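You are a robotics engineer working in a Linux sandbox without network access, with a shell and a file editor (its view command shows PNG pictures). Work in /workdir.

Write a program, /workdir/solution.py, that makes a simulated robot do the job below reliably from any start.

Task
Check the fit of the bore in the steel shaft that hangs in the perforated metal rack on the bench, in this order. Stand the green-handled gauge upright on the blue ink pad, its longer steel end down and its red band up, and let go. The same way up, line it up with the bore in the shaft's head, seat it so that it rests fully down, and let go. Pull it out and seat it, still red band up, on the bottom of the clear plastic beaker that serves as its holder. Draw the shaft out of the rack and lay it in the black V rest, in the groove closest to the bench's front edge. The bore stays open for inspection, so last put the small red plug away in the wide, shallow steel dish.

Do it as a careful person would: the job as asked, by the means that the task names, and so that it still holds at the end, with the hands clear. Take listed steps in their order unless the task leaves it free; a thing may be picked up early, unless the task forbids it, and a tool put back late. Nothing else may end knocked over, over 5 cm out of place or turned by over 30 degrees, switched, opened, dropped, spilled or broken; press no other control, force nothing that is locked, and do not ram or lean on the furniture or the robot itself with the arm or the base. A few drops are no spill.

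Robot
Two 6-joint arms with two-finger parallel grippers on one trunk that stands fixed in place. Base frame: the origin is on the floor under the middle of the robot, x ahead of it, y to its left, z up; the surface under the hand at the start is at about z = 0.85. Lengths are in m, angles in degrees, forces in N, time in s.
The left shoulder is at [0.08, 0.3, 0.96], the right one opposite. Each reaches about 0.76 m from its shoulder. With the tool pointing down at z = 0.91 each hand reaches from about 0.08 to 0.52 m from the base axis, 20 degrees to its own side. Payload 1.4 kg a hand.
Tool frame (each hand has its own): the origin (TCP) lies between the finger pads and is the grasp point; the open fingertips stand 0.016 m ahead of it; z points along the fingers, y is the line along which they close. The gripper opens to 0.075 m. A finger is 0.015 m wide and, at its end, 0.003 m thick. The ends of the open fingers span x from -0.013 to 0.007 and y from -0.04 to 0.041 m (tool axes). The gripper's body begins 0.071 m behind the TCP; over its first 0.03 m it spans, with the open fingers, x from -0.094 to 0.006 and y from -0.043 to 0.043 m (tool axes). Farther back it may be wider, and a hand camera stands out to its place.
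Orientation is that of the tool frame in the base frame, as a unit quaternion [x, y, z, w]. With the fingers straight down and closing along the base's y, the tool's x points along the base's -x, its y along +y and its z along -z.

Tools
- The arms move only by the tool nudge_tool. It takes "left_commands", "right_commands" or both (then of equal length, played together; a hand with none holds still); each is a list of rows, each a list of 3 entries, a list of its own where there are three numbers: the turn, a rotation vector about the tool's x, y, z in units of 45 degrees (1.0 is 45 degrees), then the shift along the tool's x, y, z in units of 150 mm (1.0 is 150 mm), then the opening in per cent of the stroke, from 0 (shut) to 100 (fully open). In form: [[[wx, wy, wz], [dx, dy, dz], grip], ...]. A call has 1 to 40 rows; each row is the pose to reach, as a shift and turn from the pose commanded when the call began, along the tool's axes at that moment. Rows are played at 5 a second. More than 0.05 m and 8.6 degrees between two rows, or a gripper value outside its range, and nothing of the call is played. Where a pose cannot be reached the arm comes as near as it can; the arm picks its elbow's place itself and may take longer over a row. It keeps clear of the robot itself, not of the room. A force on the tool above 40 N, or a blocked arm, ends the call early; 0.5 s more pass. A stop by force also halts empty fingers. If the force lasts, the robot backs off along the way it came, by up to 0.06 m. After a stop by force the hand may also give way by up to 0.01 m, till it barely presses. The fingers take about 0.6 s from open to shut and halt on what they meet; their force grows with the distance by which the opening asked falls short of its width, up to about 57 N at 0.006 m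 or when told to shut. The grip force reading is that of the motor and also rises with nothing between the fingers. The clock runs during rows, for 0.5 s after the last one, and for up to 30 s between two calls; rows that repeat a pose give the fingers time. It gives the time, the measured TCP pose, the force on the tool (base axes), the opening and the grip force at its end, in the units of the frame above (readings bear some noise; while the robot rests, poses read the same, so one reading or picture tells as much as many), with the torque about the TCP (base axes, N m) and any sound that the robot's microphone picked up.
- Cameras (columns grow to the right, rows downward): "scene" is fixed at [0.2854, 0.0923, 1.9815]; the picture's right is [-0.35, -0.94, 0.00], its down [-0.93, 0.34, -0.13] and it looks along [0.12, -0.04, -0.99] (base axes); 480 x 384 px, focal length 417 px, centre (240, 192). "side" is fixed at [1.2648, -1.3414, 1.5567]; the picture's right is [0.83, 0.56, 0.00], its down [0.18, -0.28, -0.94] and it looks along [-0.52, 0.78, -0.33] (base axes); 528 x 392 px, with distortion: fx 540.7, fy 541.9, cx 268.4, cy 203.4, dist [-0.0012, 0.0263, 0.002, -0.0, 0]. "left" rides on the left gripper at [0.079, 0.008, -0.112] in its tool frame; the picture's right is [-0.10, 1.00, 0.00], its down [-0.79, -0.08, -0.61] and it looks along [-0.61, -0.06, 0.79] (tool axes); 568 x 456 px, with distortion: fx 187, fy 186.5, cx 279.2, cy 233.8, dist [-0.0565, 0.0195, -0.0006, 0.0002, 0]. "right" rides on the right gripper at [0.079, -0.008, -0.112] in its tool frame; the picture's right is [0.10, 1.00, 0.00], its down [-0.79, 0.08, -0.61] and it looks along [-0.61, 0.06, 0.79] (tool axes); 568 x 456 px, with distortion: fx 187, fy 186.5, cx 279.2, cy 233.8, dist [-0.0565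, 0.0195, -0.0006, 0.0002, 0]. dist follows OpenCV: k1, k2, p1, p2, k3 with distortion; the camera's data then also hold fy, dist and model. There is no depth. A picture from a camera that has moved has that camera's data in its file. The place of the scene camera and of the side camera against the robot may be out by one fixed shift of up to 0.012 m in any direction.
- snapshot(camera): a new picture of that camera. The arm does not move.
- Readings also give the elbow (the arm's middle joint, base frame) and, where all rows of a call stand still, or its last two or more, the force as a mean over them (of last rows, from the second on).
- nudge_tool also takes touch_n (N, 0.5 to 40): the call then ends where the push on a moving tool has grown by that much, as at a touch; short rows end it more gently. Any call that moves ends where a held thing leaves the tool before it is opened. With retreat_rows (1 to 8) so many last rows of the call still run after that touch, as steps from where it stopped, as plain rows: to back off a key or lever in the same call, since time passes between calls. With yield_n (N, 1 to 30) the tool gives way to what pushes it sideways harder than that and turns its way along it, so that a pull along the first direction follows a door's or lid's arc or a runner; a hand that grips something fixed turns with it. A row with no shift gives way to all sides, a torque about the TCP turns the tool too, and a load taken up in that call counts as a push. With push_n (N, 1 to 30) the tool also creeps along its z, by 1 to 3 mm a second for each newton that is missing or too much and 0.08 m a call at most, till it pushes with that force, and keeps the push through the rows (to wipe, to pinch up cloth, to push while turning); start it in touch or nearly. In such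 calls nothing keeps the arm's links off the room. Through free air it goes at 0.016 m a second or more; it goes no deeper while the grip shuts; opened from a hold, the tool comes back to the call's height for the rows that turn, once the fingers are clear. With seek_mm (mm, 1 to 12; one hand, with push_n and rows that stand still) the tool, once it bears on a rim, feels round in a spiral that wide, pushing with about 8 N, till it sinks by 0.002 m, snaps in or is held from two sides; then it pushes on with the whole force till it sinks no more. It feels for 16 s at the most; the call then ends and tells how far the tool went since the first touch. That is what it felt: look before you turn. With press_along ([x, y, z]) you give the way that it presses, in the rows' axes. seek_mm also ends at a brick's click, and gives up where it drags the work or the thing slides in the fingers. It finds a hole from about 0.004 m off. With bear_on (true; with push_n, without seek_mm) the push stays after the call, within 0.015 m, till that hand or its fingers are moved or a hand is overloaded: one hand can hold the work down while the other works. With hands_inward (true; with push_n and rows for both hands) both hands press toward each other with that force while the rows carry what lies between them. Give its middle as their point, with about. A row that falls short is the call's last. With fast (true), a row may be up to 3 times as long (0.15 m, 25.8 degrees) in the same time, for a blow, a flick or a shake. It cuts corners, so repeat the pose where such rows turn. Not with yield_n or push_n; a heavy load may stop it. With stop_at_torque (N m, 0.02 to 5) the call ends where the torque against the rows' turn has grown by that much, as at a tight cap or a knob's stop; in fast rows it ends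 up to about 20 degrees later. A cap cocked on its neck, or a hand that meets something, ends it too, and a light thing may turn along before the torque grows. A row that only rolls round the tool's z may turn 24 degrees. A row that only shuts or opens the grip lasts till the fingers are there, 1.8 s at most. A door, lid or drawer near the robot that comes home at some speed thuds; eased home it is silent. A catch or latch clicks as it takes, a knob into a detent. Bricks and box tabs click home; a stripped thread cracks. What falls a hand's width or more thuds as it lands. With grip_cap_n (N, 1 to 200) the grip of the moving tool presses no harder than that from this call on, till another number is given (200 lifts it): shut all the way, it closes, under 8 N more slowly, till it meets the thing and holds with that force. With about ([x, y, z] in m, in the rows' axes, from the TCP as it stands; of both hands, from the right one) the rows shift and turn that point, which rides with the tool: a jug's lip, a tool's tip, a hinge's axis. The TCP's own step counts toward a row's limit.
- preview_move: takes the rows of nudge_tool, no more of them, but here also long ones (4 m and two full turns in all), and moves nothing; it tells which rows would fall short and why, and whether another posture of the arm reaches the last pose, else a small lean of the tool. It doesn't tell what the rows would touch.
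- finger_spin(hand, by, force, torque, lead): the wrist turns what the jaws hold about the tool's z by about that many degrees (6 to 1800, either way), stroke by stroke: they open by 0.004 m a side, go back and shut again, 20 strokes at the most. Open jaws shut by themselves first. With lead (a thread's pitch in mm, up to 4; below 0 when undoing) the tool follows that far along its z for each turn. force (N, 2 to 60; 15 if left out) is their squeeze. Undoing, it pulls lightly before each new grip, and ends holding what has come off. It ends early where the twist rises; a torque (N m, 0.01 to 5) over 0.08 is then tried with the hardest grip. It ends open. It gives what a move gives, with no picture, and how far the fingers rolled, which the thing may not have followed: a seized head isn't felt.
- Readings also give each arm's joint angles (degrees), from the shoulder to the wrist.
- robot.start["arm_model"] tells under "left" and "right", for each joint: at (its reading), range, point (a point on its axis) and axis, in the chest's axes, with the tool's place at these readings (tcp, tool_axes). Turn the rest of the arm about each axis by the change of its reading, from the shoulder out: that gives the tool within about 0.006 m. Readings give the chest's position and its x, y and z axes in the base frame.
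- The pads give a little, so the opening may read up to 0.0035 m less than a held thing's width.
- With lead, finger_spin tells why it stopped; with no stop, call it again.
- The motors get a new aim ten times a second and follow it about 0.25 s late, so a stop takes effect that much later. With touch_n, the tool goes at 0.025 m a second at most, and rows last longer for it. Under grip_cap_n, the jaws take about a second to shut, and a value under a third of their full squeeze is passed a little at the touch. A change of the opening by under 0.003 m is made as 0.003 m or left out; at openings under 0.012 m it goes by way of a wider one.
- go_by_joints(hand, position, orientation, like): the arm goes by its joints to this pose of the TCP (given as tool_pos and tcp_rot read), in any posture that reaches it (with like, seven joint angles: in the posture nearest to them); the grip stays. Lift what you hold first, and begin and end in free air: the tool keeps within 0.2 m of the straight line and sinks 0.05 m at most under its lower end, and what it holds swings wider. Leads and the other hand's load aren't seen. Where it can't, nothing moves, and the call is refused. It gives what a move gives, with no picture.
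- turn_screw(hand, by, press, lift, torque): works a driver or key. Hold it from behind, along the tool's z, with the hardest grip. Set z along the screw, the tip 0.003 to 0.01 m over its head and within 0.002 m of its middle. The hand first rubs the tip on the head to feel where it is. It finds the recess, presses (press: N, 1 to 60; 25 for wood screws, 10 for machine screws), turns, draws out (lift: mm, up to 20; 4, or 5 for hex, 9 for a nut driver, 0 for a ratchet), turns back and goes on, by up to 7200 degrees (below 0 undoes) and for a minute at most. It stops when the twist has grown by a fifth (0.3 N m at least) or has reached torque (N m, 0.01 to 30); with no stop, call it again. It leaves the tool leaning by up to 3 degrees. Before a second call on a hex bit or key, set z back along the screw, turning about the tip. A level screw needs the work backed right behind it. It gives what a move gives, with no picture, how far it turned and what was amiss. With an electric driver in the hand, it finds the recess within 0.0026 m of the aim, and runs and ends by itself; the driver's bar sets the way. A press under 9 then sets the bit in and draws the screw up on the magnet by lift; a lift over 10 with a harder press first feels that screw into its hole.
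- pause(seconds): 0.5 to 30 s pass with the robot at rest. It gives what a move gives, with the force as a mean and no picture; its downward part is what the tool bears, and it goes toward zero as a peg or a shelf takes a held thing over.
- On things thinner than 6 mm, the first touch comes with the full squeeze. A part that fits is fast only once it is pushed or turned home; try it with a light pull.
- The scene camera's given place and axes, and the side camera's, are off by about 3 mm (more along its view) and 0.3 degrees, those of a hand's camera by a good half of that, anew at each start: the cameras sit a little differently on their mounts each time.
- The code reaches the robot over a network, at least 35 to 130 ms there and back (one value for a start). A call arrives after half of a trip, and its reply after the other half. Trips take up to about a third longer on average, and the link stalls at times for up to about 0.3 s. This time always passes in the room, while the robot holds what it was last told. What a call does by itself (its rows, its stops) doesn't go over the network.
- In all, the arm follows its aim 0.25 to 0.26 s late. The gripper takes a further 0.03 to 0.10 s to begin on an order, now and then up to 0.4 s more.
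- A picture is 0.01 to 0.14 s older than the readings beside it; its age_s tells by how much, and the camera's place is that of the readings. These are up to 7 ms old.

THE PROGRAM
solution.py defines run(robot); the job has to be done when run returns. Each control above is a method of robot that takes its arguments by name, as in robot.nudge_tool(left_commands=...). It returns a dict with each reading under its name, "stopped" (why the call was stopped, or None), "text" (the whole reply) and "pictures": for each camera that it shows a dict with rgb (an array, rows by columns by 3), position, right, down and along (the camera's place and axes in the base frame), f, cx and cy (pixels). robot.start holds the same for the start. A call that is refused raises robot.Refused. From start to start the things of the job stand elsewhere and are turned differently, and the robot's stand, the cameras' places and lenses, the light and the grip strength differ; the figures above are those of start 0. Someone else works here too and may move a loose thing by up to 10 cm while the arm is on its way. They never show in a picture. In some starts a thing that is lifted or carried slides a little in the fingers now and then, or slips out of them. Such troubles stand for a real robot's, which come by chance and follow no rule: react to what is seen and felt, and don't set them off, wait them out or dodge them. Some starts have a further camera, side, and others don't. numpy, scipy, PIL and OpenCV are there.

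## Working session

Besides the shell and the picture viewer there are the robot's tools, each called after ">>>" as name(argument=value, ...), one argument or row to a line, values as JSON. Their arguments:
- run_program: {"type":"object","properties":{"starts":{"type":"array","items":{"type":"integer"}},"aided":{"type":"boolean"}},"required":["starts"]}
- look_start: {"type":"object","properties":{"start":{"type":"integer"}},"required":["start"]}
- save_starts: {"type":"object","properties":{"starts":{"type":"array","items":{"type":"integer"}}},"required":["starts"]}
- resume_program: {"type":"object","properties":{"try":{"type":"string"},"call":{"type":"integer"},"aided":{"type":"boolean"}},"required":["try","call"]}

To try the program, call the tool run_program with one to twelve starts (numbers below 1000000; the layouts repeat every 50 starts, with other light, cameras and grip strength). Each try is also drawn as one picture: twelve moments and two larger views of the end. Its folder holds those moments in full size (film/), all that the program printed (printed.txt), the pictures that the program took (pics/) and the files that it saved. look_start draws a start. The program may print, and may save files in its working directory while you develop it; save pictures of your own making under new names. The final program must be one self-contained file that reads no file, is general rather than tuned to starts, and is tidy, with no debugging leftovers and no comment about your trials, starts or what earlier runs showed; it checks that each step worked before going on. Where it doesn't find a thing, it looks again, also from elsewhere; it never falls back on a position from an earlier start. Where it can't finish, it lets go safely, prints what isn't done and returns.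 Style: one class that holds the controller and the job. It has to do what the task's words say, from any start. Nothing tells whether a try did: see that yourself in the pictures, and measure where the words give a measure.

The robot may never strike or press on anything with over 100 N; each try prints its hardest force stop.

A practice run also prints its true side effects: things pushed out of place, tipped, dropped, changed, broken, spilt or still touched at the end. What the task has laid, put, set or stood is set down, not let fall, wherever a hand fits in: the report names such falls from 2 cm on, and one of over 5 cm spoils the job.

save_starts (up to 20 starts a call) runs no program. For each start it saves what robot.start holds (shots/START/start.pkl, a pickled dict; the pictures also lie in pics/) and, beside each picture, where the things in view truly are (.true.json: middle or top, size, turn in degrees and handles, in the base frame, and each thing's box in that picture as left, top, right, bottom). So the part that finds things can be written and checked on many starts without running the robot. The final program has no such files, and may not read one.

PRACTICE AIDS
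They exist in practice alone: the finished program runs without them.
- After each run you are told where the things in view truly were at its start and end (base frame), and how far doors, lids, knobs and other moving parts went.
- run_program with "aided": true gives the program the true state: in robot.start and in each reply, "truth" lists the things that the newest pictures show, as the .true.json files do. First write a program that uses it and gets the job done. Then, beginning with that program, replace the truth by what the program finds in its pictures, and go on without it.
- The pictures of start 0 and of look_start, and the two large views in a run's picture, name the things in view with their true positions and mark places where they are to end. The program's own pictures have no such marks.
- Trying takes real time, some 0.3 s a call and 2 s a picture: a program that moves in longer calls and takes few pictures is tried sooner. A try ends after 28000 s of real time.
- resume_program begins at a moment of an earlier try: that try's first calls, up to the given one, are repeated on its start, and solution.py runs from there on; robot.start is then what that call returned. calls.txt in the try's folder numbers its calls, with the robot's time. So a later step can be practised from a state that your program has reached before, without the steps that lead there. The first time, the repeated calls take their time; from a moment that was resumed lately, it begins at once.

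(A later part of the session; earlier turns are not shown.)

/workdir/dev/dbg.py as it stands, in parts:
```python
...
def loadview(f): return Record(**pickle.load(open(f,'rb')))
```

>>> run_program(
  starts=[1,10,12,15,16,18,19,22,23,24,25,26],
  aided=true,
)

```text
start 1: the program ran to its end; ended at 588 s after 359 calls; force stops 0; side effects: none; picture: runs/037_start1/film.png
truly, at the start (base frame, m): green plug gauge middle [0.447, -0.02, 0.863], turned -90.0 degrees; ink pad top [0.501, -0.293, 0.864], turned 145.0 degrees; shaft bore at A4 top [0.65, 0.032, 0.999], turned -90.0 degrees; beaker top [0.391, -0.133, 0.854], turned -51.0 degrees; steel shaft middle [0.65, 0.032, 0.948], turned -16.0 degrees; black V rest front groove top [0.61, -0.3, 0.868], turned -90.0 degrees; red bore plug middle [0.437, 0.055, 0.867], turned -84.0 degrees; steel parts dish middle [0.389, 0.259, 0.871], turned 8.0 degrees; ink pad middle [0.48, -0.323, 0.858], turned 145.0 degrees; plastic beaker middle [0.391, -0.133, 0.893], turned -51.0 degrees; right bench drawer middle [0.483, -0.429, 0.74], slid to 0.0 (shut 0.0, open 0.34); left bench drawer middle [0.483, 0.47, 0.74], slid to 0.0 (shut 0.0, open 0.34); leak tester start button middle [0.61, 0.528, 0.886], slid to -0.0 (shut 0.0, open 0.004); leak tester power switch middle [0.607, 0.577, 0.879], turned to 0.0 degrees (shut 0.0, open 90.0); route card middle [0.66, -0.65, 0.85], turned -86.0 degrees
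truly, at the end (base frame, m): green plug gauge middle [0.387, -0.136, 0.922], turned 91.0 degrees; ink pad top [0.501, -0.293, 0.864], turned 145.0 degrees; shaft bore at A4 top [0.61, -0.347, 0.888], turned -180.0 degrees; beaker top [0.391, -0.133, 0.854], turned -51.0 degrees; steel shaft middle [0.609, -0.296, 0.888], turned -179.0 degrees; black V rest front groove top [0.61, -0.3, 0.868], turned -90.0 degrees; red bore plug middle [0.386, 0.261, 0.881], turned -59.0 degrees; steel parts dish middle [0.389, 0.259, 0.871], turned 8.0 degrees; leak tester power switch middle [0.607, 0.577, 0.879], turned to 0.0 degrees (shut 0.0, open 90.0); leak tester start button middle [0.61, 0.528, 0.886], slid to -0.0 (shut 0.0, open 0.004); ink pad middle [0.48, -0.323, 0.858], turned 145.0 degrees
truly, parts that move: right bench drawer slides from 0 (shut) to 340 (open) mm: 0 at the start, 0 to 0 on the way, 0 at the end; left bench drawer slides from 0 (shut) to 340 (open) mm: 0 at the start, 0 to 0 on the way, 0 at the end; leak tester start button slides from 0 (shut) to 4 (open) mm: -0 at the start, -0 to -0 on the way, -0 at the end; leak tester power switch turns from 0 (shut) to 90 (open) degrees: 0 at the start, 0 to 0 on the way, 0 at the end; clamp wedge bolt slides from 0 (shut) to 72 (open) mm: 0 at the start, 0 to 0 on the way, 0 at the end; red sealing clamp turns from 0 (shut) to 100 (open) degrees: 100 at the start, 100 to 100 on the way, 100 at the end

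start 10: the program ran to its end; ended at 471 s after 284 calls; force stops 0; side effects: none; picture: runs/037_start10/film.png
truly, at the start (base frame, m): green plug gauge middle [0.447, -0.02, 0.863], turned -90.0 degrees; ink pad top [0.503, -0.211, 0.864], turned 123.0 degrees; shaft bore at A4 top [0.65, 0.032, 0.999], turned -90.0 degrees; beaker top [0.519, -0.092, 0.854], turned -87.0 degrees; steel shaft middle [0.65, 0.032, 0.948], turned -16.0 degrees; black V rest front groove top [0.61, -0.3, 0.868], turned -90.0 degrees; red bore plug middle [0.535, 0.208, 0.867], turned -68.0 degrees; steel parts dish middle [0.379, 0.142, 0.871], turned 3.0 degrees; ink pad middle [0.472, -0.23, 0.858], turned 123.0 degrees; right bench drawer middle [0.483, -0.429, 0.74], slid to 0.0 (shut 0.0, open 0.34); left bench drawer middle [0.483, 0.47, 0.74], slid to 0.0 (shut 0.0, open 0.34); plastic beaker middle [0.519, -0.092, 0.893], turned -87.0 degrees; leak tester start button middle [0.61, 0.528, 0.886], slid to -0.0 (shut 0.0, open 0.004); leak tester power switch middle [0.607, 0.577, 0.879], turned to 0.0 degrees (shut 0.0, open 90.0); route card middle [0.66, -0.65, 0.85], turned -86.0 degrees
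truly, at the end (base frame, m): green plug gauge middle [0.524, -0.097, 0.922], turned -164.0 degrees; ink pad top [0.503, -0.211, 0.864], turned 122.0 degrees; shaft bore at A4 top [0.61, -0.346, 0.888], turned -180.0 degrees; beaker top [0.519, -0.092, 0.854], turned -87.0 degrees; steel shaft middle [0.61, -0.295, 0.888], turned -180.0 degrees; black V rest front groove top [0.61, -0.3, 0.868], turned -90.0 degrees; red bore plug middle [0.379, 0.143, 0.881], turned -86.0 degrees; steel parts dish middle [0.379, 0.142, 0.871], turned 3.0 degrees; leak tester start button middle [0.61, 0.528, 0.886], slid to -0.0 (shut 0.0, open 0.004); leak tester power switch middle [0.607, 0.577, 0.879], turned to 0.0 degrees (shut 0.0, open 90.0)
truly, parts that move: right bench drawer slides from 0 (shut) to 340 (open) mm: 0 at the start, 0 to 0 on the way, 0 at the end; left bench drawer slides from 0 (shut) to 340 (open) mm: 0 at the start, 0 to 0 on the way, 0 at the end; leak tester start button slides from 0 (shut) to 4 (open) mm: -0 at the start, -0 to -0 on the way, -0 at the end; leak tester power switch turns from 0 (shut) to 90 (open) degrees: 0 at the start, 0 to 0 on the way, 0 at the end; clamp wedge bolt slides from 0 (shut) to 72 (open) mm: 0 at the start, 0 to 0 on the way, 0 at the end; red sealing clamp turns from 0 (shut) to 100 (open) degrees: 100 at the start, 100 to 100 on the way, 100 at the end

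start 12: the program ran to its end; ended at 490 s after 307 calls; force stops 0; side effects: none; picture: runs/037_start12/film.png
truly, at the start (base frame, m): green plug gauge middle [0.497, -0.07, 0.863], turned -90.0 degrees; ink pad top [0.568, -0.358, 0.864], turned 132.0 degrees; shaft bore at A4 top [0.7, -0.018, 0.999], turned -90.0 degrees; beaker top [0.572, -0.168, 0.854], turned -77.0 degrees; steel shaft middle [0.7, -0.018, 0.948], turned -16.0 degrees; black V rest front groove top [0.66, -0.35, 0.868], turned -90.0 degrees; red bore plug middle [0.516, -0.013, 0.867], turned 128.0 degrees; steel parts dish middle [0.521, 0.257, 0.871], turned 0.0 degrees; ink pad middle [0.541, -0.382, 0.858], turned 132.0 degrees; plastic beaker middle [0.572, -0.168, 0.893], turned -77.0 degrees; left bench drawer middle [0.533, 0.42, 0.74], slid to 0.0 (shut 0.0, open 0.34); right bench drawer middle [0.533, -0.479, 0.74], slid to 0.0 (shut 0.0, open 0.34); leak tester start button middle [0.66, 0.478, 0.886], slid to -0.0 (shut 0.0, open 0.004); leak tester power switch middle [0.657, 0.527, 0.879], turned to 0.0 degrees (shut 0.0, open 90.0)
truly, at the end (base frame, m): green plug gauge middle [0.58, -0.167, 0.922], turned 161.0 degrees; ink pad top [0.568, -0.358, 0.864], turned 132.0 degrees; shaft bore at A4 top [0.66, -0.396, 0.888], turned 180.0 degrees; beaker top [0.572, -0.168, 0.854], turned -77.0 degrees; steel shaft middle [0.66, -0.345, 0.888], turned -180.0 degrees; black V rest front groove top [0.66, -0.35, 0.868], turned -90.0 degrees; red bore plug middle [0.518, 0.256, 0.881], turned 159.0 degrees; steel parts dish middle [0.521, 0.257, 0.871], turned 0.0 degrees; ink pad middle [0.541, -0.382, 0.858], turned 132.0 degrees
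truly, parts that move: left bench drawer slides from 0 (shut) to 340 (open) mm: 0 at the start, 0 to 0 on the way, 0 at the end; right bench drawer slides from 0 (shut) to 340 (open) mm: 0 at the start, 0 to 0 on the way, 0 at the end; leak tester start button slides from 0 (shut) to 4 (open) mm: -0 at the start, -0 to -0 on the way, -0 at the end; leak tester power switch turns from 0 (shut) to 90 (open) degrees: 0 at the start, 0 to 0 on the way, 0 at the end; clamp wedge bolt slides from 0 (shut) to 72 (open) mm: 0 at the start, 0 to 0 on the way, 0 at the end; red sealing clamp turns from 0 (shut) to 100 (open) degrees: 100 at the start, 100 to 100 on the way, 100 at the end

start 15: the program ran to its end; ended at 705 s after 441 calls; force stops 0; side effects: none; picture: runs/037_start15/film.png
truly, at the start (base frame, m): green plug gauge middle [0.497, -0.07, 0.863], turned -90.0 degrees; ink pad top [0.56, -0.501, 0.864], turned 2.0 degrees; shaft bore at A4 top [0.7, -0.018, 0.999], turned -90.0 degrees; beaker top [0.442, -0.31, 0.854], turned 128.0 degrees; steel shaft middle [0.7, -0.018, 0.948], turned -16.0 degrees; black V rest front groove top [0.66, -0.35, 0.868], turned -90.0 degrees; red bore plug middle [0.622, 0.044, 0.867], turned 81.0 degrees; steel parts dish middle [0.488, 0.247, 0.871], turned 12.0 degrees; plastic beaker middle [0.442, -0.31, 0.893], turned 128.0 degrees; left bench drawer middle [0.533, 0.42, 0.74], slid to 0.0 (shut 0.0, open 0.34); ink pad middle [0.559, -0.465, 0.858], turned 2.0 degrees; right bench drawer middle [0.533, -0.479, 0.74], slid to 0.0 (shut 0.0, open 0.34); leak tester start button middle [0.66, 0.478, 0.886], slid to -0.0 (shut 0.0, open 0.004); leak tester power switch middle [0.657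, 0.527, 0.879], turned to 0.0 degrees (shut 0.0, open 90.0)
truly, at the end (base frame, m): green plug gauge middle [0.439, -0.311, 0.922], turned -40.0 degrees; ink pad top [0.56, -0.501, 0.864], turned 2.0 degrees; shaft bore at A4 top [0.66, -0.397, 0.888], turned -180.0 degrees; beaker top [0.442, -0.31, 0.854], turned 128.0 degrees; steel shaft middle [0.66, -0.346, 0.888], turned -180.0 degrees; black V rest front groove top [0.66, -0.35, 0.868], turned -90.0 degrees; red bore plug middle [0.493, 0.25, 0.881], turned 102.0 degrees; steel parts dish middle [0.488, 0.247, 0.871], turned 12.0 degrees; plastic beaker middle [0.442, -0.31, 0.892], turned 128.0 degrees; ink pad middle [0.559, -0.465, 0.858], turned 2.0 degrees
truly, parts that move: left bench drawer slides from 0 (shut) to 340 (open) mm: 0 at the start, 0 to 0 on the way, 0 at the end; right bench drawer slides from 0 (shut) to 340 (open) mm: 0 at the start, 0 to 0 on the way, 0 at the end; leak tester start button slides from 0 (shut) to 4 (open) mm: -0 at the start, -0 to -0 on the way, -0 at the end; leak tester power switch turns from 0 (shut) to 90 (open) degrees: 0 at the start, 0 to 0 on the way, 0 at the end; clamp wedge bolt slides from 0 (shut) to 72 (open) mm: 0 at the start, 0 to 0 on the way, 0 at the end; red sealing clamp turns from 0 (shut) to 100 (open) degrees: 100 at the start, 100 to 100 on the way, 100 at the end; kitchen scale tare button slides from 0 (shut) to 2 (open) mm: -0 at the start, -0 to -0 on the way, -0 at the end; laser marker door turns from 0 (shut) to 115 (open) degrees: 0 at the start, 0 to 0 on the way, 0 at the end

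start 16: the program ran to its end; ended at 491 s after 296 calls; force stops 0; side effects: none; picture: runs/037_start16/film.png
truly, at the start (base frame, m): green plug gauge middle [0.447, 0.08, 0.863], turned -90.0 degrees; ink pad top [0.427, -0.293, 0.864], turned -74.0 degrees; shaft bore at A4 top [0.65, 0.132, 0.999], turned -90.0 degrees; beaker top [0.481, -0.014, 0.854], turned -92.0 degrees; steel shaft middle [0.65, 0.132, 0.948], turned -16.0 degrees; black V rest front groove top [0.61, -0.2, 0.868], turned -90.0 degrees; red bore plug middle [0.465, 0.253, 0.867], turned 34.0 degrees; steel parts dish middle [0.416, 0.403, 0.871], turned -101.0 degrees; ink pad middle [0.462, -0.283, 0.858], turned -74.0 degrees; right bench drawer middle [0.483, -0.329, 0.74], slid to 0.0 (shut 0.0, open 0.34); plastic beaker middle [0.481, -0.014, 0.893], turned -92.0 degrees; left bench drawer middle [0.483, 0.57, 0.74], slid to 0.0 (shut 0.0, open 0.34); route card middle [0.66, -0.55, 0.85], turned -86.0 degrees; leak tester start button middle [0.61, 0.628, 0.886], slid to -0.0 (shut 0.0, open 0.004)
truly, at the end (base frame, m): green plug gauge middle [0.485, -0.016, 0.922], turned -153.0 degrees; ink pad top [0.427, -0.293, 0.864], turned -74.0 degrees; shaft bore at A4 top [0.61, -0.245, 0.888], turned 11.0 degrees; beaker top [0.481, -0.014, 0.854], turned -92.0 degrees; steel shaft middle [0.611, -0.194, 0.888], turned 179.0 degrees; black V rest front groove top [0.61, -0.2, 0.868], turned -90.0 degrees; red bore plug middle [0.414, 0.403, 0.881], turned 57.0 degrees; steel parts dish middle [0.416, 0.403, 0.871], turned -101.0 degrees; ink pad middle [0.462, -0.283, 0.858], turned -74.0 degrees; leak tester start button middle [0.61, 0.628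, 0.886], slid to -0.0 (shut 0.0, open 0.004); leak tester power switch middle [0.607, 0.677, 0.879], turned to 0.0 degrees (shut 0.0, open 90.0)
truly, parts that move: right bench drawer slides from 0 (shut) to 340 (open) mm: 0 at the start, 0 to 0 on the way, 0 at the end; left bench drawer slides from 0 (shut) to 340 (open) mm: 0 at the start, 0 to 0 on the way, 0 at the end; leak tester start button slides from 0 (shut) to 4 (open) mm: -0 at the start, -0 to -0 on the way, -0 at the end; leak tester power switch turns from 0 (shut) to 90 (open) degrees: 0 at the start, 0 to 0 on the way, 0 at the end; clamp wedge bolt slides from 0 (shut) to 72 (open) mm: 0 at the start, 0 to 0 on the way, 0 at the end; red sealing clamp turns from 0 (shut) to 100 (open) degrees: 100 at the start, 100 to 100 on the way, 100 at the end

start 18: the program ran to its end; ended at 488 s after 284 calls; force stops 0; side effects: none; picture: runs/037_start18/film.png
truly, at the start (base frame, m): green plug gauge middle [0.397, -0.07, 0.863], turned -90.0 degrees; ink pad top [0.372, -0.449, 0.864], turned 41.0 degrees; shaft bore at A4 top [0.6, -0.018, 0.999], turned -90.0 degrees; beaker top [0.351, -0.248, 0.854], turned -32.0 degrees; steel shaft middle [0.6, -0.018, 0.948], turned -16.0 degrees; black V rest front groove top [0.56, -0.35, 0.868], turned -90.0 degrees; red bore plug middle [0.507, -0.037, 0.867], turned -87.0 degrees; steel parts dish middle [0.457, 0.176, 0.871], turned 2.0 degrees; plastic beaker middle [0.351, -0.248, 0.893], turned -32.0 degrees; ink pad middle [0.348, -0.422, 0.858], turned 41.0 degrees; left bench drawer middle [0.433, 0.42, 0.74], slid to 0.0 (shut 0.0, open 0.34); right bench drawer middle [0.433, -0.479, 0.74], slid to 0.0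 (shut 0.0, open 0.34); leak tester start button middle [0.56, 0.478, 0.886], slid to -0.0 (shut 0.0, open 0.004); leak tester power switch middle [0.557, 0.527, 0.879], turned to 0.0 degrees (shut 0.0, open 90.0)
truly, at the end (base frame, m): green plug gauge middle [0.345, -0.251, 0.922], turned 61.0 degrees; ink pad top [0.372, -0.449, 0.864], turned 41.0 degrees; shaft bore at A4 top [0.56, -0.396, 0.888], turned 180.0 degrees; beaker top [0.351, -0.248, 0.854], turned -32.0 degrees; steel shaft middle [0.56, -0.345, 0.888], turned -180.0 degrees; black V rest front groove top [0.56, -0.35, 0.868], turned -90.0 degrees; red bore plug middle [0.457, 0.176, 0.881], turned -79.0 degrees; steel parts dish middle [0.457, 0.176, 0.871], turned 2.0 degrees; ink pad middle [0.348, -0.422, 0.858], turned 41.0 degrees; leak tester power switch middle [0.557, 0.527, 0.879], turned to 0.0 degrees (shut 0.0, open 90.0); leak tester start button middle [0.56, 0.478, 0.886], slid to -0.0 (shut 0.0, open 0.004); laser marker door middle [0.64, 0.709, 1.061], turned to 0.0 degrees (shut 0.0, open 115.0); plastic beaker middle [0.351, -0.248, 0.892], turned -32.0 degrees; right bench drawer middle [0.433, -0.479, 0.74], slid to 0.0 (shut 0.0, open 0.34)
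truly, parts that move: left bench drawer slides from 0 (shut) to 340 (open) mm: 0 at the start, 0 to 0 on the way, 0 at the end; right bench drawer slides from 0 (shut) to 340 (open) mm: 0 at the start, 0 to 0 on the way, 0 at the end; leak tester start button slides from 0 (shut) to 4 (open) mm: -0 at the start, -0 to -0 on the way, -0 at the end; leak tester power switch turns from 0 (shut) to 90 (open) degrees: 0 at the start, 0 to 0 on the way, 0 at the end; clamp wedge bolt slides from 0 (shut) to 72 (open) mm: 0 at the start, 0 to 0 on the way, 0 at the end; laser marker door turns from 0 (shut) to 115 (open) degrees: 0 at the start, 0 to 0 on the way, 0 at the end; red sealing clamp turns from 0 (shut) to 100 (open) degrees: 100 at the start, 100 to 100 on the way, 100 at the end

start 19: the program ran to its end; ended at 515 s after 301 calls; force stops 0; side effects: none; picture: runs/037_start19/film.png
truly, at the start (base frame, m): green plug gauge middle [0.447, 0.08, 0.863], turned -90.0 degrees; ink pad top [0.359, -0.228, 0.864], turned -56.0 degrees; shaft bore at A4 top [0.65, 0.132, 0.999], turned -90.0 degrees; beaker top [0.553, -0.06, 0.854], turned 74.0 degrees; steel shaft middle [0.65, 0.132, 0.948], turned -16.0 degrees; black V rest front groove top [0.61, -0.2, 0.868], turned -90.0 degrees; red bore plug middle [0.394, 0.13, 0.867], turned 157.0 degrees; steel parts dish middle [0.419, 0.334, 0.871], turned 78.0 degrees; ink pad middle [0.389, -0.208, 0.858], turned -56.0 degrees; right bench drawer middle [0.483, -0.329, 0.74], slid to 0.0 (shut 0.0, open 0.34); plastic beaker middle [0.553, -0.06, 0.893], turned 74.0 degrees; left bench drawer middle [0.483, 0.57, 0.74], slid to 0.0 (shut 0.0, open 0.34); route card middle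 [0.66, -0.55, 0.85], turned -86.0 degrees; leak tester start button middle [0.61, 0.628, 0.886], slid to -0.0 (shut 0.0, open 0.004)
truly, at the end (base frame, m): green plug gauge middle [0.554, -0.062, 0.922], turned 18.0 degrees; ink pad top [0.359, -0.228, 0.864], turned -56.0 degrees; shaft bore at A4 top [0.61, -0.247, 0.888], turned 178.0 degrees; beaker top [0.553, -0.06, 0.854], turned 75.0 degrees; steel shaft middle [0.61, -0.196, 0.888], turned 180.0 degrees; black V rest front groove top [0.61, -0.2, 0.868], turned -90.0 degrees; red bore plug middle [0.416, 0.333, 0.881], turned -171.0 degrees; steel parts dish middle [0.419, 0.334, 0.871], turned 78.0 degrees
truly, parts that move: right bench drawer slides from 0 (shut) to 340 (open) mm: 0 at the start, 0 to 0 on the way, 0 at the end; left bench drawer slides from 0 (shut) to 340 (open) mm: 0 at the start, 0 to 0 on the way, 0 at the end; leak tester start button slides from 0 (shut) to 4 (open) mm: -0 at the start, -0 to -0 on the way, -0 at the end; leak tester power switch turns from 0 (shut) to 90 (open) degrees: 0 at the start, 0 to 0 on the way, 0 at the end; clamp wedge bolt slides from 0 (shut) to 72 (open) mm: 0 at the start, 0 to 0 on the way, 0 at the end; red sealing clamp turns from 0 (shut) to 100 (open) degrees: 100 at the start, 100 to 100 on the way, 100 at the end

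start 22: the program ran to its end; ended at 543 s after 378 calls; force stops 0; side effects: none; picture: runs/037_start22/film.png
truly, at the start (base frame, m): green plug gauge middle [0.447, -0.02, 0.863], turned -90.0 degrees; ink pad top [0.502, -0.41, 0.864], turned 71.0 degrees; shaft bore at A4 top [0.65, 0.032, 0.999], turned -90.0 degrees; beaker top [0.398, -0.127, 0.854], turned -127.0 degrees; steel shaft middle [0.65, 0.032, 0.948], turned -16.0 degrees; black V rest front groove top [0.61, -0.3, 0.868], turned -90.0 degrees; red bore plug middle [0.49, -0.064, 0.867], turned 93.0 degrees; steel parts dish middle [0.472, 0.335, 0.871], turned -149.0 degrees; ink pad middle [0.468, -0.398, 0.858], turned 71.0 degrees; plastic beaker middle [0.398, -0.127, 0.893], turned -127.0 degrees; right bench drawer middle [0.483, -0.429, 0.74], slid to 0.0 (shut 0.0, open 0.34); left bench drawer middle [0.483, 0.47, 0.74], slid to 0.0 (shut 0.0, open 0.34); leak tester start button middle [0.61, 0.528, 0.886], slid to -0.0 (shut 0.0, open 0.004); leak tester power switch middle [0.607, 0.577, 0.879], turned to 0.0 degrees (shut 0.0, open 90.0); route card middle [0.66, -0.65, 0.85], turned -86.0 degrees
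truly, at the end (base frame, m): green plug gauge middle [0.398, -0.129, 0.922], turned 92.0 degrees; ink pad top [0.502, -0.41, 0.864], turned 71.0 degrees; shaft bore at A4 top [0.61, -0.347, 0.888], turned -180.0 degrees; beaker top [0.398, -0.127, 0.854], turned -127.0 degrees; steel shaft middle [0.61, -0.296, 0.888], turned -180.0 degrees; black V rest front groove top [0.61, -0.3, 0.868], turned -90.0 degrees; red bore plug middle [0.468, 0.333, 0.881], turned 141.0 degrees; steel parts dish middle [0.472, 0.335, 0.871], turned -149.0 degrees; ink pad middle [0.468, -0.398, 0.858], turned 71.0 degrees; leak tester power switch middle [0.607, 0.577, 0.879], turned to 0.0 degrees (shut 0.0, open 90.0)
truly, parts that move: right bench drawer slides from 0 (shut) to 340 (open) mm: 0 at the start, 0 to 0 on the way, 0 at the end; left bench drawer slides from 0 (shut) to 340 (open) mm: 0 at the start, 0 to 0 on the way, 0 at the end; leak tester start button slides from 0 (shut) to 4 (open) mm: -0 at the start, -0 to -0 on the way, -0 at the end; leak tester power switch turns from 0 (shut) to 90 (open) degrees: 0 at the start, 0 to 0 on the way, 0 at the end; clamp wedge bolt slides from 0 (shut) to 72 (open) mm: 0 at the start, 0 to 0 on the way, 0 at the end; red sealing clamp turns from 0 (shut) to 100 (open) degrees: 100 at the start, 100 to 100 on the way, 100 at the end

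start 23: the program ran to its end; ended at 447 s after 273 calls; force stops 0; side effects: none; picture: runs/037_start23/film.png
truly, at the start (base frame, m): green plug gauge middle [0.447, -0.07, 0.863], turned -90.0 degrees; ink pad top [0.393, -0.398, 0.864], turned -56.0 degrees; shaft bore at A4 top [0.65, -0.018, 0.999], turned -90.0 degrees; beaker top [0.443, -0.23, 0.854], turned 14.0 degrees; steel shaft middle [0.65, -0.018, 0.948], turned -16.0 degrees; black V rest front groove top [0.61, -0.35, 0.868], turned -90.0 degrees; red bore plug middle [0.558, 0.023, 0.867], turned -70.0 degrees; steel parts dish middle [0.45, 0.224, 0.871], turned -175.0 degrees; ink pad middle [0.423, -0.378, 0.858], turned -56.0 degrees; plastic beaker middle [0.443, -0.23, 0.893], turned 14.0 degrees; left bench drawer middle [0.483, 0.42, 0.74], slid to 0.0 (shut 0.0, open 0.34); right bench drawer middle [0.483, -0.479, 0.74], slid to 0.0 (shut 0.0, open 0.34); leak tester start button middle [0.61, 0.478, 0.886], slid to -0.0 (shut 0.0, open 0.004); leak tester power switch middle [0.607, 0.527, 0.879], turned to 0.0 degrees (shut 0.0, open 90.0)
truly, at the end (base frame, m): green plug gauge middle [0.44, -0.229, 0.922], turned 80.0 degrees; ink pad top [0.393, -0.398, 0.864], turned -56.0 degrees; shaft bore at A4 top [0.61, -0.397, 0.888], turned -180.0 degrees; beaker top [0.443, -0.23, 0.854], turned 14.0 degrees; steel shaft middle [0.61, -0.346, 0.888], turned -180.0 degrees; black V rest front groove top [0.61, -0.35, 0.868], turned -90.0 degrees; red bore plug middle [0.449, 0.224, 0.881], turned -54.0 degrees; steel parts dish middle [0.45, 0.224, 0.871], turned -175.0 degrees; ink pad middle [0.423, -0.378, 0.858], turned -56.0 degrees; leak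 tester power switch middle [0.607, 0.527, 0.879], turned to 0.0 degrees (shut 0.0, open 90.0); laser marker door middle [0.69, 0.709, 1.061], turned to 0.0 degrees (shut 0.0, open 115.0); plastic beaker middle [0.443, -0.23, 0.892], turned 14.0 degrees
truly, parts that move: left bench drawer slides from 0 (shut) to 340 (open) mm: 0 at the start, 0 to 0 on the way, 0 at the end; right bench drawer slides from 0 (shut) to 340 (open) mm: 0 at the start, 0 to 0 on the way, 0 at the end; leak tester start button slides from 0 (shut) to 4 (open) mm: -0 at the start, -0 to -0 on the way, -0 at the end; leak tester power switch turns from 0 (shut) to 90 (open) degrees: 0 at the start, 0 to 0 on the way, 0 at the end; laser marker door turns from 0 (shut) to 115 (open) degrees: 0 at the start, 0 to 0 on the way, 0 at the end; clamp wedge bolt slides from 0 (shut) to 72 (open) mm: 0 at the start, 0 to 0 on the way, 0 at the end; red sealing clamp turns from 0 (shut) to 100 (open) degrees: 100 at the start, 100 to 100 on the way, 100 at the end

start 24: the program ran to its end; ended at 628 s after 356 calls; force stops 0; side effects: none; picture: runs/037_start24/film.png
truly, at the start (base frame, m): green plug gauge middle [0.447, -0.02, 0.863], turned -90.0 degrees; ink pad top [0.43, -0.349, 0.864], turned -132.0 degrees; shaft bore at A4 top [0.65, 0.032, 0.999], turned -90.0 degrees; beaker top [0.466, -0.134, 0.854], turned 153.0 degrees; steel shaft middle [0.65, 0.032, 0.948], turned -16.0 degrees; black V rest front groove top [0.61, -0.3, 0.868], turned -90.0 degrees; red bore plug middle [0.551, 0.069, 0.867], turned -1.0 degrees; steel parts dish middle [0.39, 0.099, 0.871], turned -2.0 degrees; ink pad middle [0.457, -0.373, 0.858], turned -132.0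 degrees; plastic beaker middle [0.466, -0.134, 0.893], turned 153.0 degrees; right bench drawer middle [0.483, -0.429, 0.74], slid to 0.0 (shut 0.0, open 0.34); left bench drawer middle [0.483, 0.47, 0.74], slid to 0.0 (shut 0.0, open 0.34); leak tester start button middle [0.61, 0.528, 0.886], slid to -0.0 (shut 0.0, open 0.004); leak tester power switch middle [0.607, 0.577, 0.879], turned to 0.0 degrees (shut 0.0, open 90.0); route card middle [0.66, -0.65, 0.85], turned -86.0 degrees
truly, at the end (base frame, m): green plug gauge middle [0.46, -0.139, 0.922], turned 80.0 degrees; ink pad top [0.43, -0.349, 0.864], turned -132.0 degrees; shaft bore at A4 top [0.61, -0.347, 0.888], turned 172.0 degrees; beaker top [0.466, -0.134, 0.854], turned 153.0 degrees; steel shaft middle [0.611, -0.296, 0.888], turned 179.0 degrees; black V rest front groove top [0.61, -0.3, 0.868], turned -90.0 degrees; red bore plug middle [0.388, 0.097, 0.881], turned 1.0 degrees; steel parts dish middle [0.39, 0.099, 0.871], turned -2.0 degrees; ink pad middle [0.457, -0.373, 0.858], turned -132.0 degrees
truly, parts that move: right bench drawer slides from 0 (shut) to 340 (open) mm: 0 at the start, 0 to 0 on the way, 0 at the end; left bench drawer slides from 0 (shut) to 340 (open) mm: 0 at the start, 0 to 0 on the way, 0 at the end; leak tester start button slides from 0 (shut) to 4 (open) mm: -0 at the start, -0 to -0 on the way, -0 at the end; leak tester power switch turns from 0 (shut) to 90 (open) degrees: 0 at the start, 0 to 0 on the way, 0 at the end; clamp wedge bolt slides from 0 (shut) to 72 (open) mm: 0 at the start, 0 to 0 on the way, 0 at the end; red sealing clamp turns from 0 (shut) to 100 (open) degrees: 100 at the start, 100 to 100 on the way, 100 at the end

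start 25: the program ran to its end; ended at 737 s after 404 calls; force stops 0; side effects: beaker tipped; beaker was pushed out of place; picture: runs/037_start25/film.png
truly, at the start (base frame, m): green plug gauge middle [0.497, -0.02, 0.863], turned -90.0 degrees; ink pad top [0.461, -0.436, 0.864], turned -53.0 degrees; shaft bore at A4 top [0.7, 0.032, 0.999], turned -90.0 degrees; beaker top [0.465, -0.12, 0.854], turned -52.0 degrees; steel shaft middle [0.7, 0.032, 0.948], turned -16.0 degrees; black V rest front groove top [0.66, -0.3, 0.868], turned -90.0 degrees; red bore plug middle [0.467, 0.061, 0.867], turned 0.0 degrees; steel parts dish middle [0.553, 0.205, 0.871], turned -124.0 degrees; ink pad middle [0.49, -0.414, 0.858], turned -53.0 degrees; plastic beaker middle [0.465, -0.12, 0.893], turned -52.0 degrees; right bench drawer middle [0.533, -0.429, 0.74], slid to 0.0 (shut 0.0, open 0.34); left bench drawer middle [0.533, 0.47, 0.74], slid to 0.0 (shut 0.0, open 0.34); leak tester start button middle [0.66, 0.528, 0.886], slid to -0.0 (shut 0.0, open 0.004); leak tester power switch middle [0.657, 0.577, 0.879], turned to 0.0 degrees (shut 0.0, open 90.0)
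truly, at the end (base frame, m): green plug gauge middle [0.7, 0.032, 1.067], turned -127.0 degrees; ink pad top [0.461, -0.436, 0.864], turned -53.0 degrees; shaft bore at A4 top [0.7, 0.032, 0.999], turned -90.0 degrees; beaker top [0.433, -0.032, 0.88], turned 18.0 degrees; steel shaft middle [0.7, 0.032, 0.948], turned -16.0 degrees; black V rest front groove top [0.66, -0.3, 0.868], turned -90.0 degrees; red bore plug middle [0.467, 0.061, 0.867], turned 0.0 degrees; steel parts dish middle [0.553, 0.205, 0.871], turned -124.0 degrees; ink pad middle [0.49, -0.414, 0.858], turned -53.0 degrees
truly, parts that move: right bench drawer slides from 0 (shut) to 340 (open) mm: 0 at the start, 0 to 0 on the way, 0 at the end; left bench drawer slides from 0 (shut) to 340 (open) mm: 0 at the start, 0 to 0 on the way, 0 at the end; leak tester start button slides from 0 (shut) to 4 (open) mm: -0 at the start, -0 to -0 on the way, -0 at the end; leak tester power switch turns from 0 (shut) to 90 (open) degrees: 0 at the start, 0 to 0 on the way, 0 at the end; clamp wedge bolt slides from 0 (shut) to 72 (open) mm: 0 at the start, 0 to 0 on the way, 0 at the end; red sealing clamp turns from 0 (shut) to 100 (open) degrees: 100 at the start, 100 to 100 on the way, 100 at the end; laser marker door turns from 0 (shut) to 115 (open) degrees: 0 at the start, 0 to 0 on the way, 0 at the end; laser marker power switch turns from 0 (shut) to 90 (open) degrees: 0 at the start, 0 to 0 on the way, 0 at the end

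start 26: the program ran to its end; ended at 502 s after 322 calls; force stops 0; side effects: none; picture: runs/037_start26/film.png
truly, at the start (base frame, m): green plug gauge middle [0.497, 0.03, 0.863], turned -90.0 degrees; ink pad top [0.522, -0.296, 0.864], turned 53.0 degrees; shaft bore at A4 top [0.7, 0.082, 0.999], turned -90.0 degrees; beaker top [0.419, -0.114, 0.854], turned -149.0 degrees; steel shaft middle [0.7, 0.082, 0.948], turned -16.0 degrees; black V rest front groove top [0.66, -0.25, 0.868], turned -90.0 degrees; red bore plug middle [0.528, 0.141, 0.867], turned 106.0 degrees; steel parts dish middle [0.45, 0.258, 0.871], turned 0.0 degrees; ink pad middle [0.493, -0.274, 0.858], turned 53.0 degrees; plastic beaker middle [0.419, -0.114, 0.893], turned -149.0 degrees; right bench drawer middle [0.533, -0.379, 0.74], slid to 0.0 (shut 0.0, open 0.34); left bench drawer middle [0.533, 0.52, 0.74], slid to 0.0 (shut 0.0, open 0.34); leak tester start button middle [0.66, 0.578, 0.886], slid to -0.0 (shut 0.0, open 0.004); leak tester power switch middle [0.657, 0.627, 0.879], turned to 0.0 degrees (shut 0.0, open 90.0); route card middle [0.71, -0.6, 0.85], turned -86.0 degrees
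truly, at the end (base frame, m): green plug gauge middle [0.416, -0.115, 0.922], turned -178.0 degrees; ink pad top [0.522, -0.296, 0.864], turned 53.0 degrees; shaft bore at A4 top [0.66, -0.296, 0.888], turned 180.0 degrees; beaker top [0.419, -0.114, 0.854], turned -149.0 degrees; steel shaft middle [0.659, -0.245, 0.888], turned -179.0 degrees; black V rest front groove top [0.66, -0.25, 0.868], turned -90.0 degrees; red bore plug middle [0.45, 0.259, 0.881], turned 119.0 degrees; steel parts dish middle [0.45, 0.258, 0.871], turned 0.0 degrees
truly, parts that move: right bench drawer slides from 0 (shut) to 340 (open) mm: 0 at the start, 0 to 0 on the way, 0 at the end; left bench drawer slides from 0 (shut) to 340 (open) mm: 0 at the start, 0 to 0 on the way, 0 at the end; leak tester start button slides from 0 (shut) to 4 (open) mm: -0 at the start, -0 to -0 on the way, -0 at the end; leak tester power switch turns from 0 (shut) to 90 (open) degrees: 0 at the start, 0 to 0 on the way, 0 at the end; clamp wedge bolt slides from 0 (shut) to 72 (open) mm: 0 at the start, 0 to 0 on the way, 0 at the end; red sealing clamp turns from 0 (shut) to 100 (open) degrees: 100 at the start, 100 to 100 on the way, 100 at the end
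```

```bash
cd /workdir; PAT='^Setback\|^All\|^Not\|Error' W=130 dev/ls_ 037; dev/drops 037_start25; grep -a "^PLAN\|^Setback\|  > \|locate beaker" runs/037_start25/log.txt | sed 's/  */ /g' | cut -c1-150 | head -50
```

```text
#### 037_start1 #359 t587.8
Setback: the gauge doesn't go down.
All steps are done.
#### 037_start10 #284 t470.7
All steps are done.
#### 037_start12 #307 t489.7
All steps are done.
#### 037_start15 #441 t705.3
Setback: the gauge isn't where it was.
All steps are done.
#### 037_start16 #296 t490.6
All steps are done.
#### 037_start18 #284 t488.3
All steps are done.
#### 037_start19 #301 t514.8
All steps are done.
#### 037_start22 #378 t542.7
Setback: the shaft doesn't go down.
All steps are done.
#### 037_start23 #273 t447.0
All steps are done.
#### 037_start24 #356 t628.3
Setback: a move ended early: stopped (right hand): the held thing left the tool; the commanded pose is now the measured one.
Setback: a move ended early: stopped (left hand): the held thing left the tool; the commanded pose is now the measured one.
All steps are done.
#### 037_start25 #404 t737.0
Setback: a move ended early: stopped in row 22 (right hand): the held thing left the tool; the commanded pose is now the measured 
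Setback: the gauge isn't seen in the left hand.
Setback: the beaker isn't seen.
Setback: the beaker isn't seen.
Setback: the beaker isn't seen.
Setback: the beaker isn't seen.
Not done: seat the gauge in the beaker.
Not done: lay the shaft in the V rest's front groove.
Not done: put the plug in the dish.
#### 037_start26 #322 t501.7
All steps are done.
#### 037_start25
PLAN gauge pad c1.5 r:pad g 77 l 150 p 30 1.5s
 #38 t91.0 r n0 at [492.2 -14.5 902.8] miss [-1.2 -0.6 -5.6] gap 20.0 w2.6 T[501 -15 896]/89
 #39 t91.7 r n0 at [493.3 -14.4 905.8] miss [-0.1 -0.5 -2.6] gap 20.0 w2.6 T[502 -14 899]/90
 #40 t92.7 r n2 at [493.3 -14.4 905.9] miss [-0.1 -0.5 -2.5] gap 20.0 w2.6 T[502 -14 899]/90
PLAN gauge pad c1.5 r:pad g 77 l 150 p 30 1.5s
 #41 !! nudge_tool stopped in row 22 (right hand): 
 #43 t102.7 r n0 at [508.7 -275.6 994.4] miss [-0.1 0.3 -0.] gap 0.0 w0.0 
 > recover
 > survey
 locate beaker True [ 470. -117. 850.] err [ 0.2 -1.4 0. ] tilt 0.0 true 0 bench q [0.45 0.24 0.12 0. ] n 4 5s
 > bring gauge pad
PLAN gauge pad c4.1 r:bench g 77 l 150 p 60 q5 17 q6 33 | r:pad g 77 l 150 p 30 q5 61 q6 -92 1.8s
 > take gauge
 > grasp gauge
 > draw_out right
PLAN gauge pad c1.5 r:pad g 77 l 150 p 30 q5 -59 q6 99 1.5s
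 > line_up gauge
Setback: a move ended early: stopped in row 22 (right hand): the held thing left the tool; the commanded pose is now the measured one.
 > recover
 > survey
 locate beaker True [451. -69. 850.] err [ 0.6 -1. 0. ] tilt 0.0 true 0 bench q [0.47 0.15 0.09 0.05] n 5 3s
 > look_closer pad
 > bring gauge pad
PLAN gauge pad c7.7 r:bench g 55 l 20 p 70 q5 21 q6 -92 | r:pad g 55 l 20 p 20 q5 -43 q6 -18 2.1s
 > take gauge
 > grasp gauge
 > draw_out right
PLAN gauge pad c3.3 r:pad g 57 l 20 p 20 q5 -43 q6 -18 1.0s
 > line_up gauge
 > set_down gauge
 > bring gauge bore
PLAN gauge bore c7.2 r:pad g126 l 40 p 40 q5 -10 q6 -7 | r:air g126 l 40 p 40 q5 2 q6 3 | l:air g 67 l -10 p-10 q5 49 q6 -14 | l:bore g 67 l -10 p-10 
 > take gauge
 > grasp gauge
 > draw_out right
PLAN gauge bore c6.2 r:air g123 l 40 p 41 q5 2 q6 3 | l:air g 67 l -10 p-10 q5 40 q6 -11 | l:bore g 67 l -10 p-10 q5 -22 q6 2 1.2s
 > hand_over gauge
 > grasp gauge
PLAN gauge bore c0.9 l:bore g 66 l -10 p-10 q5 -13 q6 0 1.0s
 > line_up gauge
Setback: the gauge isn't seen in the left hand.
 > recover
 > survey
 locate beaker False [407. 551. 850.] err [-49.6 611.8 0. ] tilt 0.0 true 87 bench q [0.22 0.2 0.17 0.06] n 5 2s
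 > look_closer beaker
 > look_closer beaker
 > bring gauge bore
PLAN gauge bore c0.8 l:bore g 66 l -10 p-10 q5 -23 q6 2 0.4s
 > line_up gauge
 > set_down gauge
 > bring gauge beaker
Setback: the beaker isn't seen.
 > recover
 > survey
 locate beaker False [ 728. -474. 850.] err [ 271.2 -412.9 0. ] tilt 0.0 true 87 bench q [0.17 0.12 0. 0. ] n 5 1s
 > look_closer beaker
 > look_closer beaker
```

```bash
cd /workdir; dev/lg 037_start25 '#4[0-9] !!' 6; echo ...; python - <<'EOF'
import sys,glob; sys.path.insert(0,'/workdir/dev')
from dbg import *
last=None
for f in sorted(glob.glob('/workdir/runs/037_start25/v*.pkl'))[:60]:
    v=loadview(f); t=v.T.get('plastic beaker'); g=v.T.get('green plug gauge')
    x=(tuple(t['c'].round(3)),t.get('tilt'))
    if x!=last: print(f[-16:],v.read.get('time'),x,g['c'],g.get('tilt'))
    last=x
EOF
dev/lg 037_start25 '^PLAN gauge pad c7.7' 95 | grep -v "^ #[0-9]* t[0-9.]* [lr] n0" | cut -c1-130
```

```text
 #41 !! nudge_tool a move ended early: stopped in row 22 (right hand): the held thing left the tool; the commanded pose is now the measured one
Setback: a move ended early: stopped in row 22 (right hand): the held thing left the tool; the commanded pose is now the measured one.
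 > recover
 #42 t102.0 l n0 at [279.6 559.7 1153.9] miss [-0. 0. 0.1] gap 75.1 w0.0 
 #43 t102.7 r n0 at [508.7 -275.6 994.4] miss [-0.1 0.3 -0.] gap 0.0 w0.0 
 #44 t104.1 r n3 at [508.7 -275.5 994.4] miss [-0.1 0.4 -0.] gap 20.0 w0.0 
...
5/v000_scene.pkl 9.2 ((np.float64(0.465), np.float64(-0.12), np.float64(0.893)), 0) [ 0.497 -0.02   0.863] 90
5/v010_scene.pkl 110.3 ((np.float64(0.445), np.float64(-0.072), np.float64(0.893)), 0) [ 0.523 -0.196  0.864] 90
5/v021_right.pkl 213.9 ((np.float64(0.452), np.float64(-0.065), np.float64(0.881)), 87) [ 0.464 -0.431  0.98 ] 1
PLAN gauge pad c7.7 r:bench g 55 l 20 p 70 q5 21 q6 -92 | r:pad g 55 l 20 p 20 q5 -43 q6 -18 2.1s
 > take gauge
 > grasp gauge
 #78 t194.6 r n33 at [526.1 -187.9 926.7] miss [-0.7 -0.9 2.7] gap 51.6 w0.0 
 track gauge [20] True q 0.51 moved [-1.8 3.3 -0.9] [1.31 -0.] err [-2.2 2.5 -1.2] tilt 90.0 true 90
 #80 t197.5 r n10 at [531.4 -208.5 872.7] miss [-0.6 -7.2 1.4] gap 51.6 w0.0 
 #81 t198.4 r n2 at [532.1 -197.8 871.7] miss [0. 3.4 0.3] gap 51.6 w0.0 
 #82 t199.4 r n2 at [532.5 -198.4 870.8] miss [0.4 2.8 -0.6] gap 51.6 w0.0 
 #83 t200.7 r n3 at [532.2 -198.8 870.7] miss [0.1 2.4 -0.6] gap 19.4 w0.0 
 #84 t202.3 r n5 at [532.9 -199.4 872.2] miss [0.8 1.8 0.9] gap 17.8 w2.6 T[529 -192 864]/90
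 > draw_out right
 #89 t206.3 r n2 at [532.8 -197.3 908.5] miss [0.6 1.4 -2.3] gap 17.8 w2.6 T[529 -190 900]/89
PLAN gauge pad c3.3 r:pad g 57 l 20 p 20 q5 -43 q6 -18 1.0s
 > line_up gauge
 #90 t213.9 r n28 at [458.4 -432.1 970.5] miss [0.7 -0.1 -0.5] gap 17.8 w2.6 T[469 -426 980]/1
 track pad [21, 22] True q 0.50 moved [0.5 -2.2 -0.] [0. -0.] err [-0.1 -0.4 0.] tilt 0.0 true None
 track gauge [21, 22] True q 0.35 moved [3. 1.1 -1.8] [0. 0.] err [0.1 -2.3 0.2] tilt 0.2 true 1
 no better 0.33
 #93 t215.5 r n2 at [455.7 -435.8 953.3] miss [0.5 -0.5 -3.5] gap 17.8 w2.6 T[466 -430 963]/1
 > set_down gauge
 #96 t218.6 r n5 at [454.4 -435.1 921.6] miss [-0.8 0.2 -1.2] gap 17.8 w-1.0 T[465 -429 933]/1
 #97 t220.1 r n5 at [454.3 -435.4 922.] miss [-0.9 -0.1 -0.8] gap 17.8 w0.0 T[465 -429 933]/1
 #98 t221.5 r n3 at [453.7 -435. 921.] miss [-1.5 0.3 -1.8] gap 57.8 w0.0 
 #99 t223.4 r n7 at [405.5 -449. 941.4] miss [0.4 -0.8 0.2] gap 57.8 w0.0 
 track gauge [23, 24] True q 0.51 moved [-0.6 0.6 -1.9] [-0. 0.] err [-0.7 -1.8 -1.4] tilt 0.0 true 0
 > bring gauge bore
PLAN gauge bore c7.2 r:pad g126 l 40 p 40 q5 -10 q6 -7 | r:air g126 l 40 p 40 q5 2 q6 3 | l:air g 67 l -10 p-10 q5 49 q6 -14 | l:b
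 > take gauge
 > grasp gauge
 #102 t229.6 r n10 at [423.4 -425.7 1023.6] miss [-1.3 0.3 -1.4] gap 67.8 w0.0 
 track gauge [25] True q 0.55 moved [5.3 1.5 -2.1] [-0. -0.] err [4.7 -0.3 -1.6] tilt 0.0 true 0
 #104 t232.4 r n10 at [470. -429.7 985.3] miss [-1.8 0.4 -2.2] gap 67.8 w0.0 
 #105 t234.0 r n3 at [470.2 -429.8 984.6] miss [-1.6 0.3 -2.9] gap 26.2 w0.0 
 #106 t235.6 r n5 at [472.1 -430.3 985.7] miss [0.3 -0.2 -1.8] gap 26.2 w2.6 T[468 -428 933]/0
 > draw_out right
 #109 t238.1 r n2 at [469.1 -429.3 1012.3] miss [-1.2 0.5 -2.3] gap 26.2 w2.6 T[465 -428 959]/1
PLAN gauge bore c6.2 r:air g123 l 40 p 41 q5 2 q6 3 | l:air g 67 l -10 p-10 q5 40 q6 -11 | l:bore g 67 l -10 p-10 q5 -22 q6 2 1.2s
 > hand_over gauge
 #110 t244.3 r n20 at [493.8 -99.8 1112.7] miss [-0.9 0.4 -1.5] gap 26.2 w2.6 T[489 -101 1060]/1
 > grasp gauge
 #111 t250.7 l n29 at [479.6 -47.7 1046.8] miss [0.1 0.2 -0.6] gap 58.1 w0.0 
 track gauge [26] True q 0.56 moved [-6.6 -1.5 1.7] [0.24 -0.42] err [-1.4 0.7 0.5] tilt 0.9 true 1
 #113 t253.4 l n9 at [485.9 -101.4 1058.3] miss [-1.9 0.1 -0.8] gap 58.1 w0.0 
 #114 t254.8 l n3 at [487.6 -101.2 1058.1] miss [-0.2 0.3 -0.9] gap 17.8 w0.0 
 #115 t256.3 l n5 at [488.5 -101.2 1058.9] miss [0.7 0.3 -0.1] gap 17.8 w2.6 T[488 -101 1059]/1
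 #115 t256.3 r n5 at [493.8 -100.2 1111.4] miss [-0.9 -0. -2.8] gap 26.2 w0.0 T[488 -101 1059]/1
 #116 t258.7 r n3 at [494. -100.7 1111.4] miss [-0.7 -0.5 -2.8] gap 67.5 w0.0 
 #117 t260.7 r n7 at [456.3 -116.3 1148.7] miss [0.2 -0.2 -1.3] gap 67.5 w0.0 
 #118 t264.9 r n18 at [280.3 -559.7 1150.4] miss [0.3 0.3 0.4] gap 67.5 w0.0 
 #119 t265.8 l n2 at [488.7 -101.6 1058.8] miss [0.9 -0.1 -0.2] gap 17.8 w2.6 T[489 -102 1059]/1
PLAN gauge bore c0.9 l:bore g 66 l -10 p-10 q5 -13 q6 0 1.0s
 > line_up gauge
 #138 t288.2 r n36 at [624.7 -28.6 1073.9] miss [0. 0. 2.4] gap 67.5 w0.0 
 #139 t288.9 r n1 at [624.4 -28.1 1074.2] miss [-0.3 0.5 2.7] gap 67.5 w0.0 
 #141 t297.9 r n40 at [658.3 -49.8 1085.] miss [-1.3 2.2 0.2] gap 67.5 w0.0 
 #142 t298.7 r n1 at [658.7 -50.4 1084.8] miss [-0.9 1.7 -0.] gap 67.5 w0.0 
 #144 t304.1 r n24 at [280.3 -559.9 1151.1] miss [0.3 0. 1.1] gap 67.5 w0.0 
 track shaft [27] True q 0.35 moved [3.9 3.1 0.2] [-0.05 0.06] err [4.1 2.9 0.2] tilt 0.1 true 0
 track shaft [28] True q 0.41 moved [-3. -1. 0.8] [0. 0.01] err [-3. -1.3 0.8] tilt 0.0 true 0
 track shaft [29] True q 0.38 moved [0.7 -1.5 -1.5] [-0. 0.01] err [0.7 -1.9 -1.5] tilt 0.0 true 0
 track gauge [28, 29] False q 0.28 moved [0. 0. 0.] [0. -0.] err [0.7 5.3 3.] tilt 0.4 true 1
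 track gauge [28, 29] False q 0.28 moved [0. 0. 0.] [0. -0.] err [0.7 5.3 3.] tilt 0.4 true 1
Setback: the gauge isn't seen in the left hand.
 > recover
```

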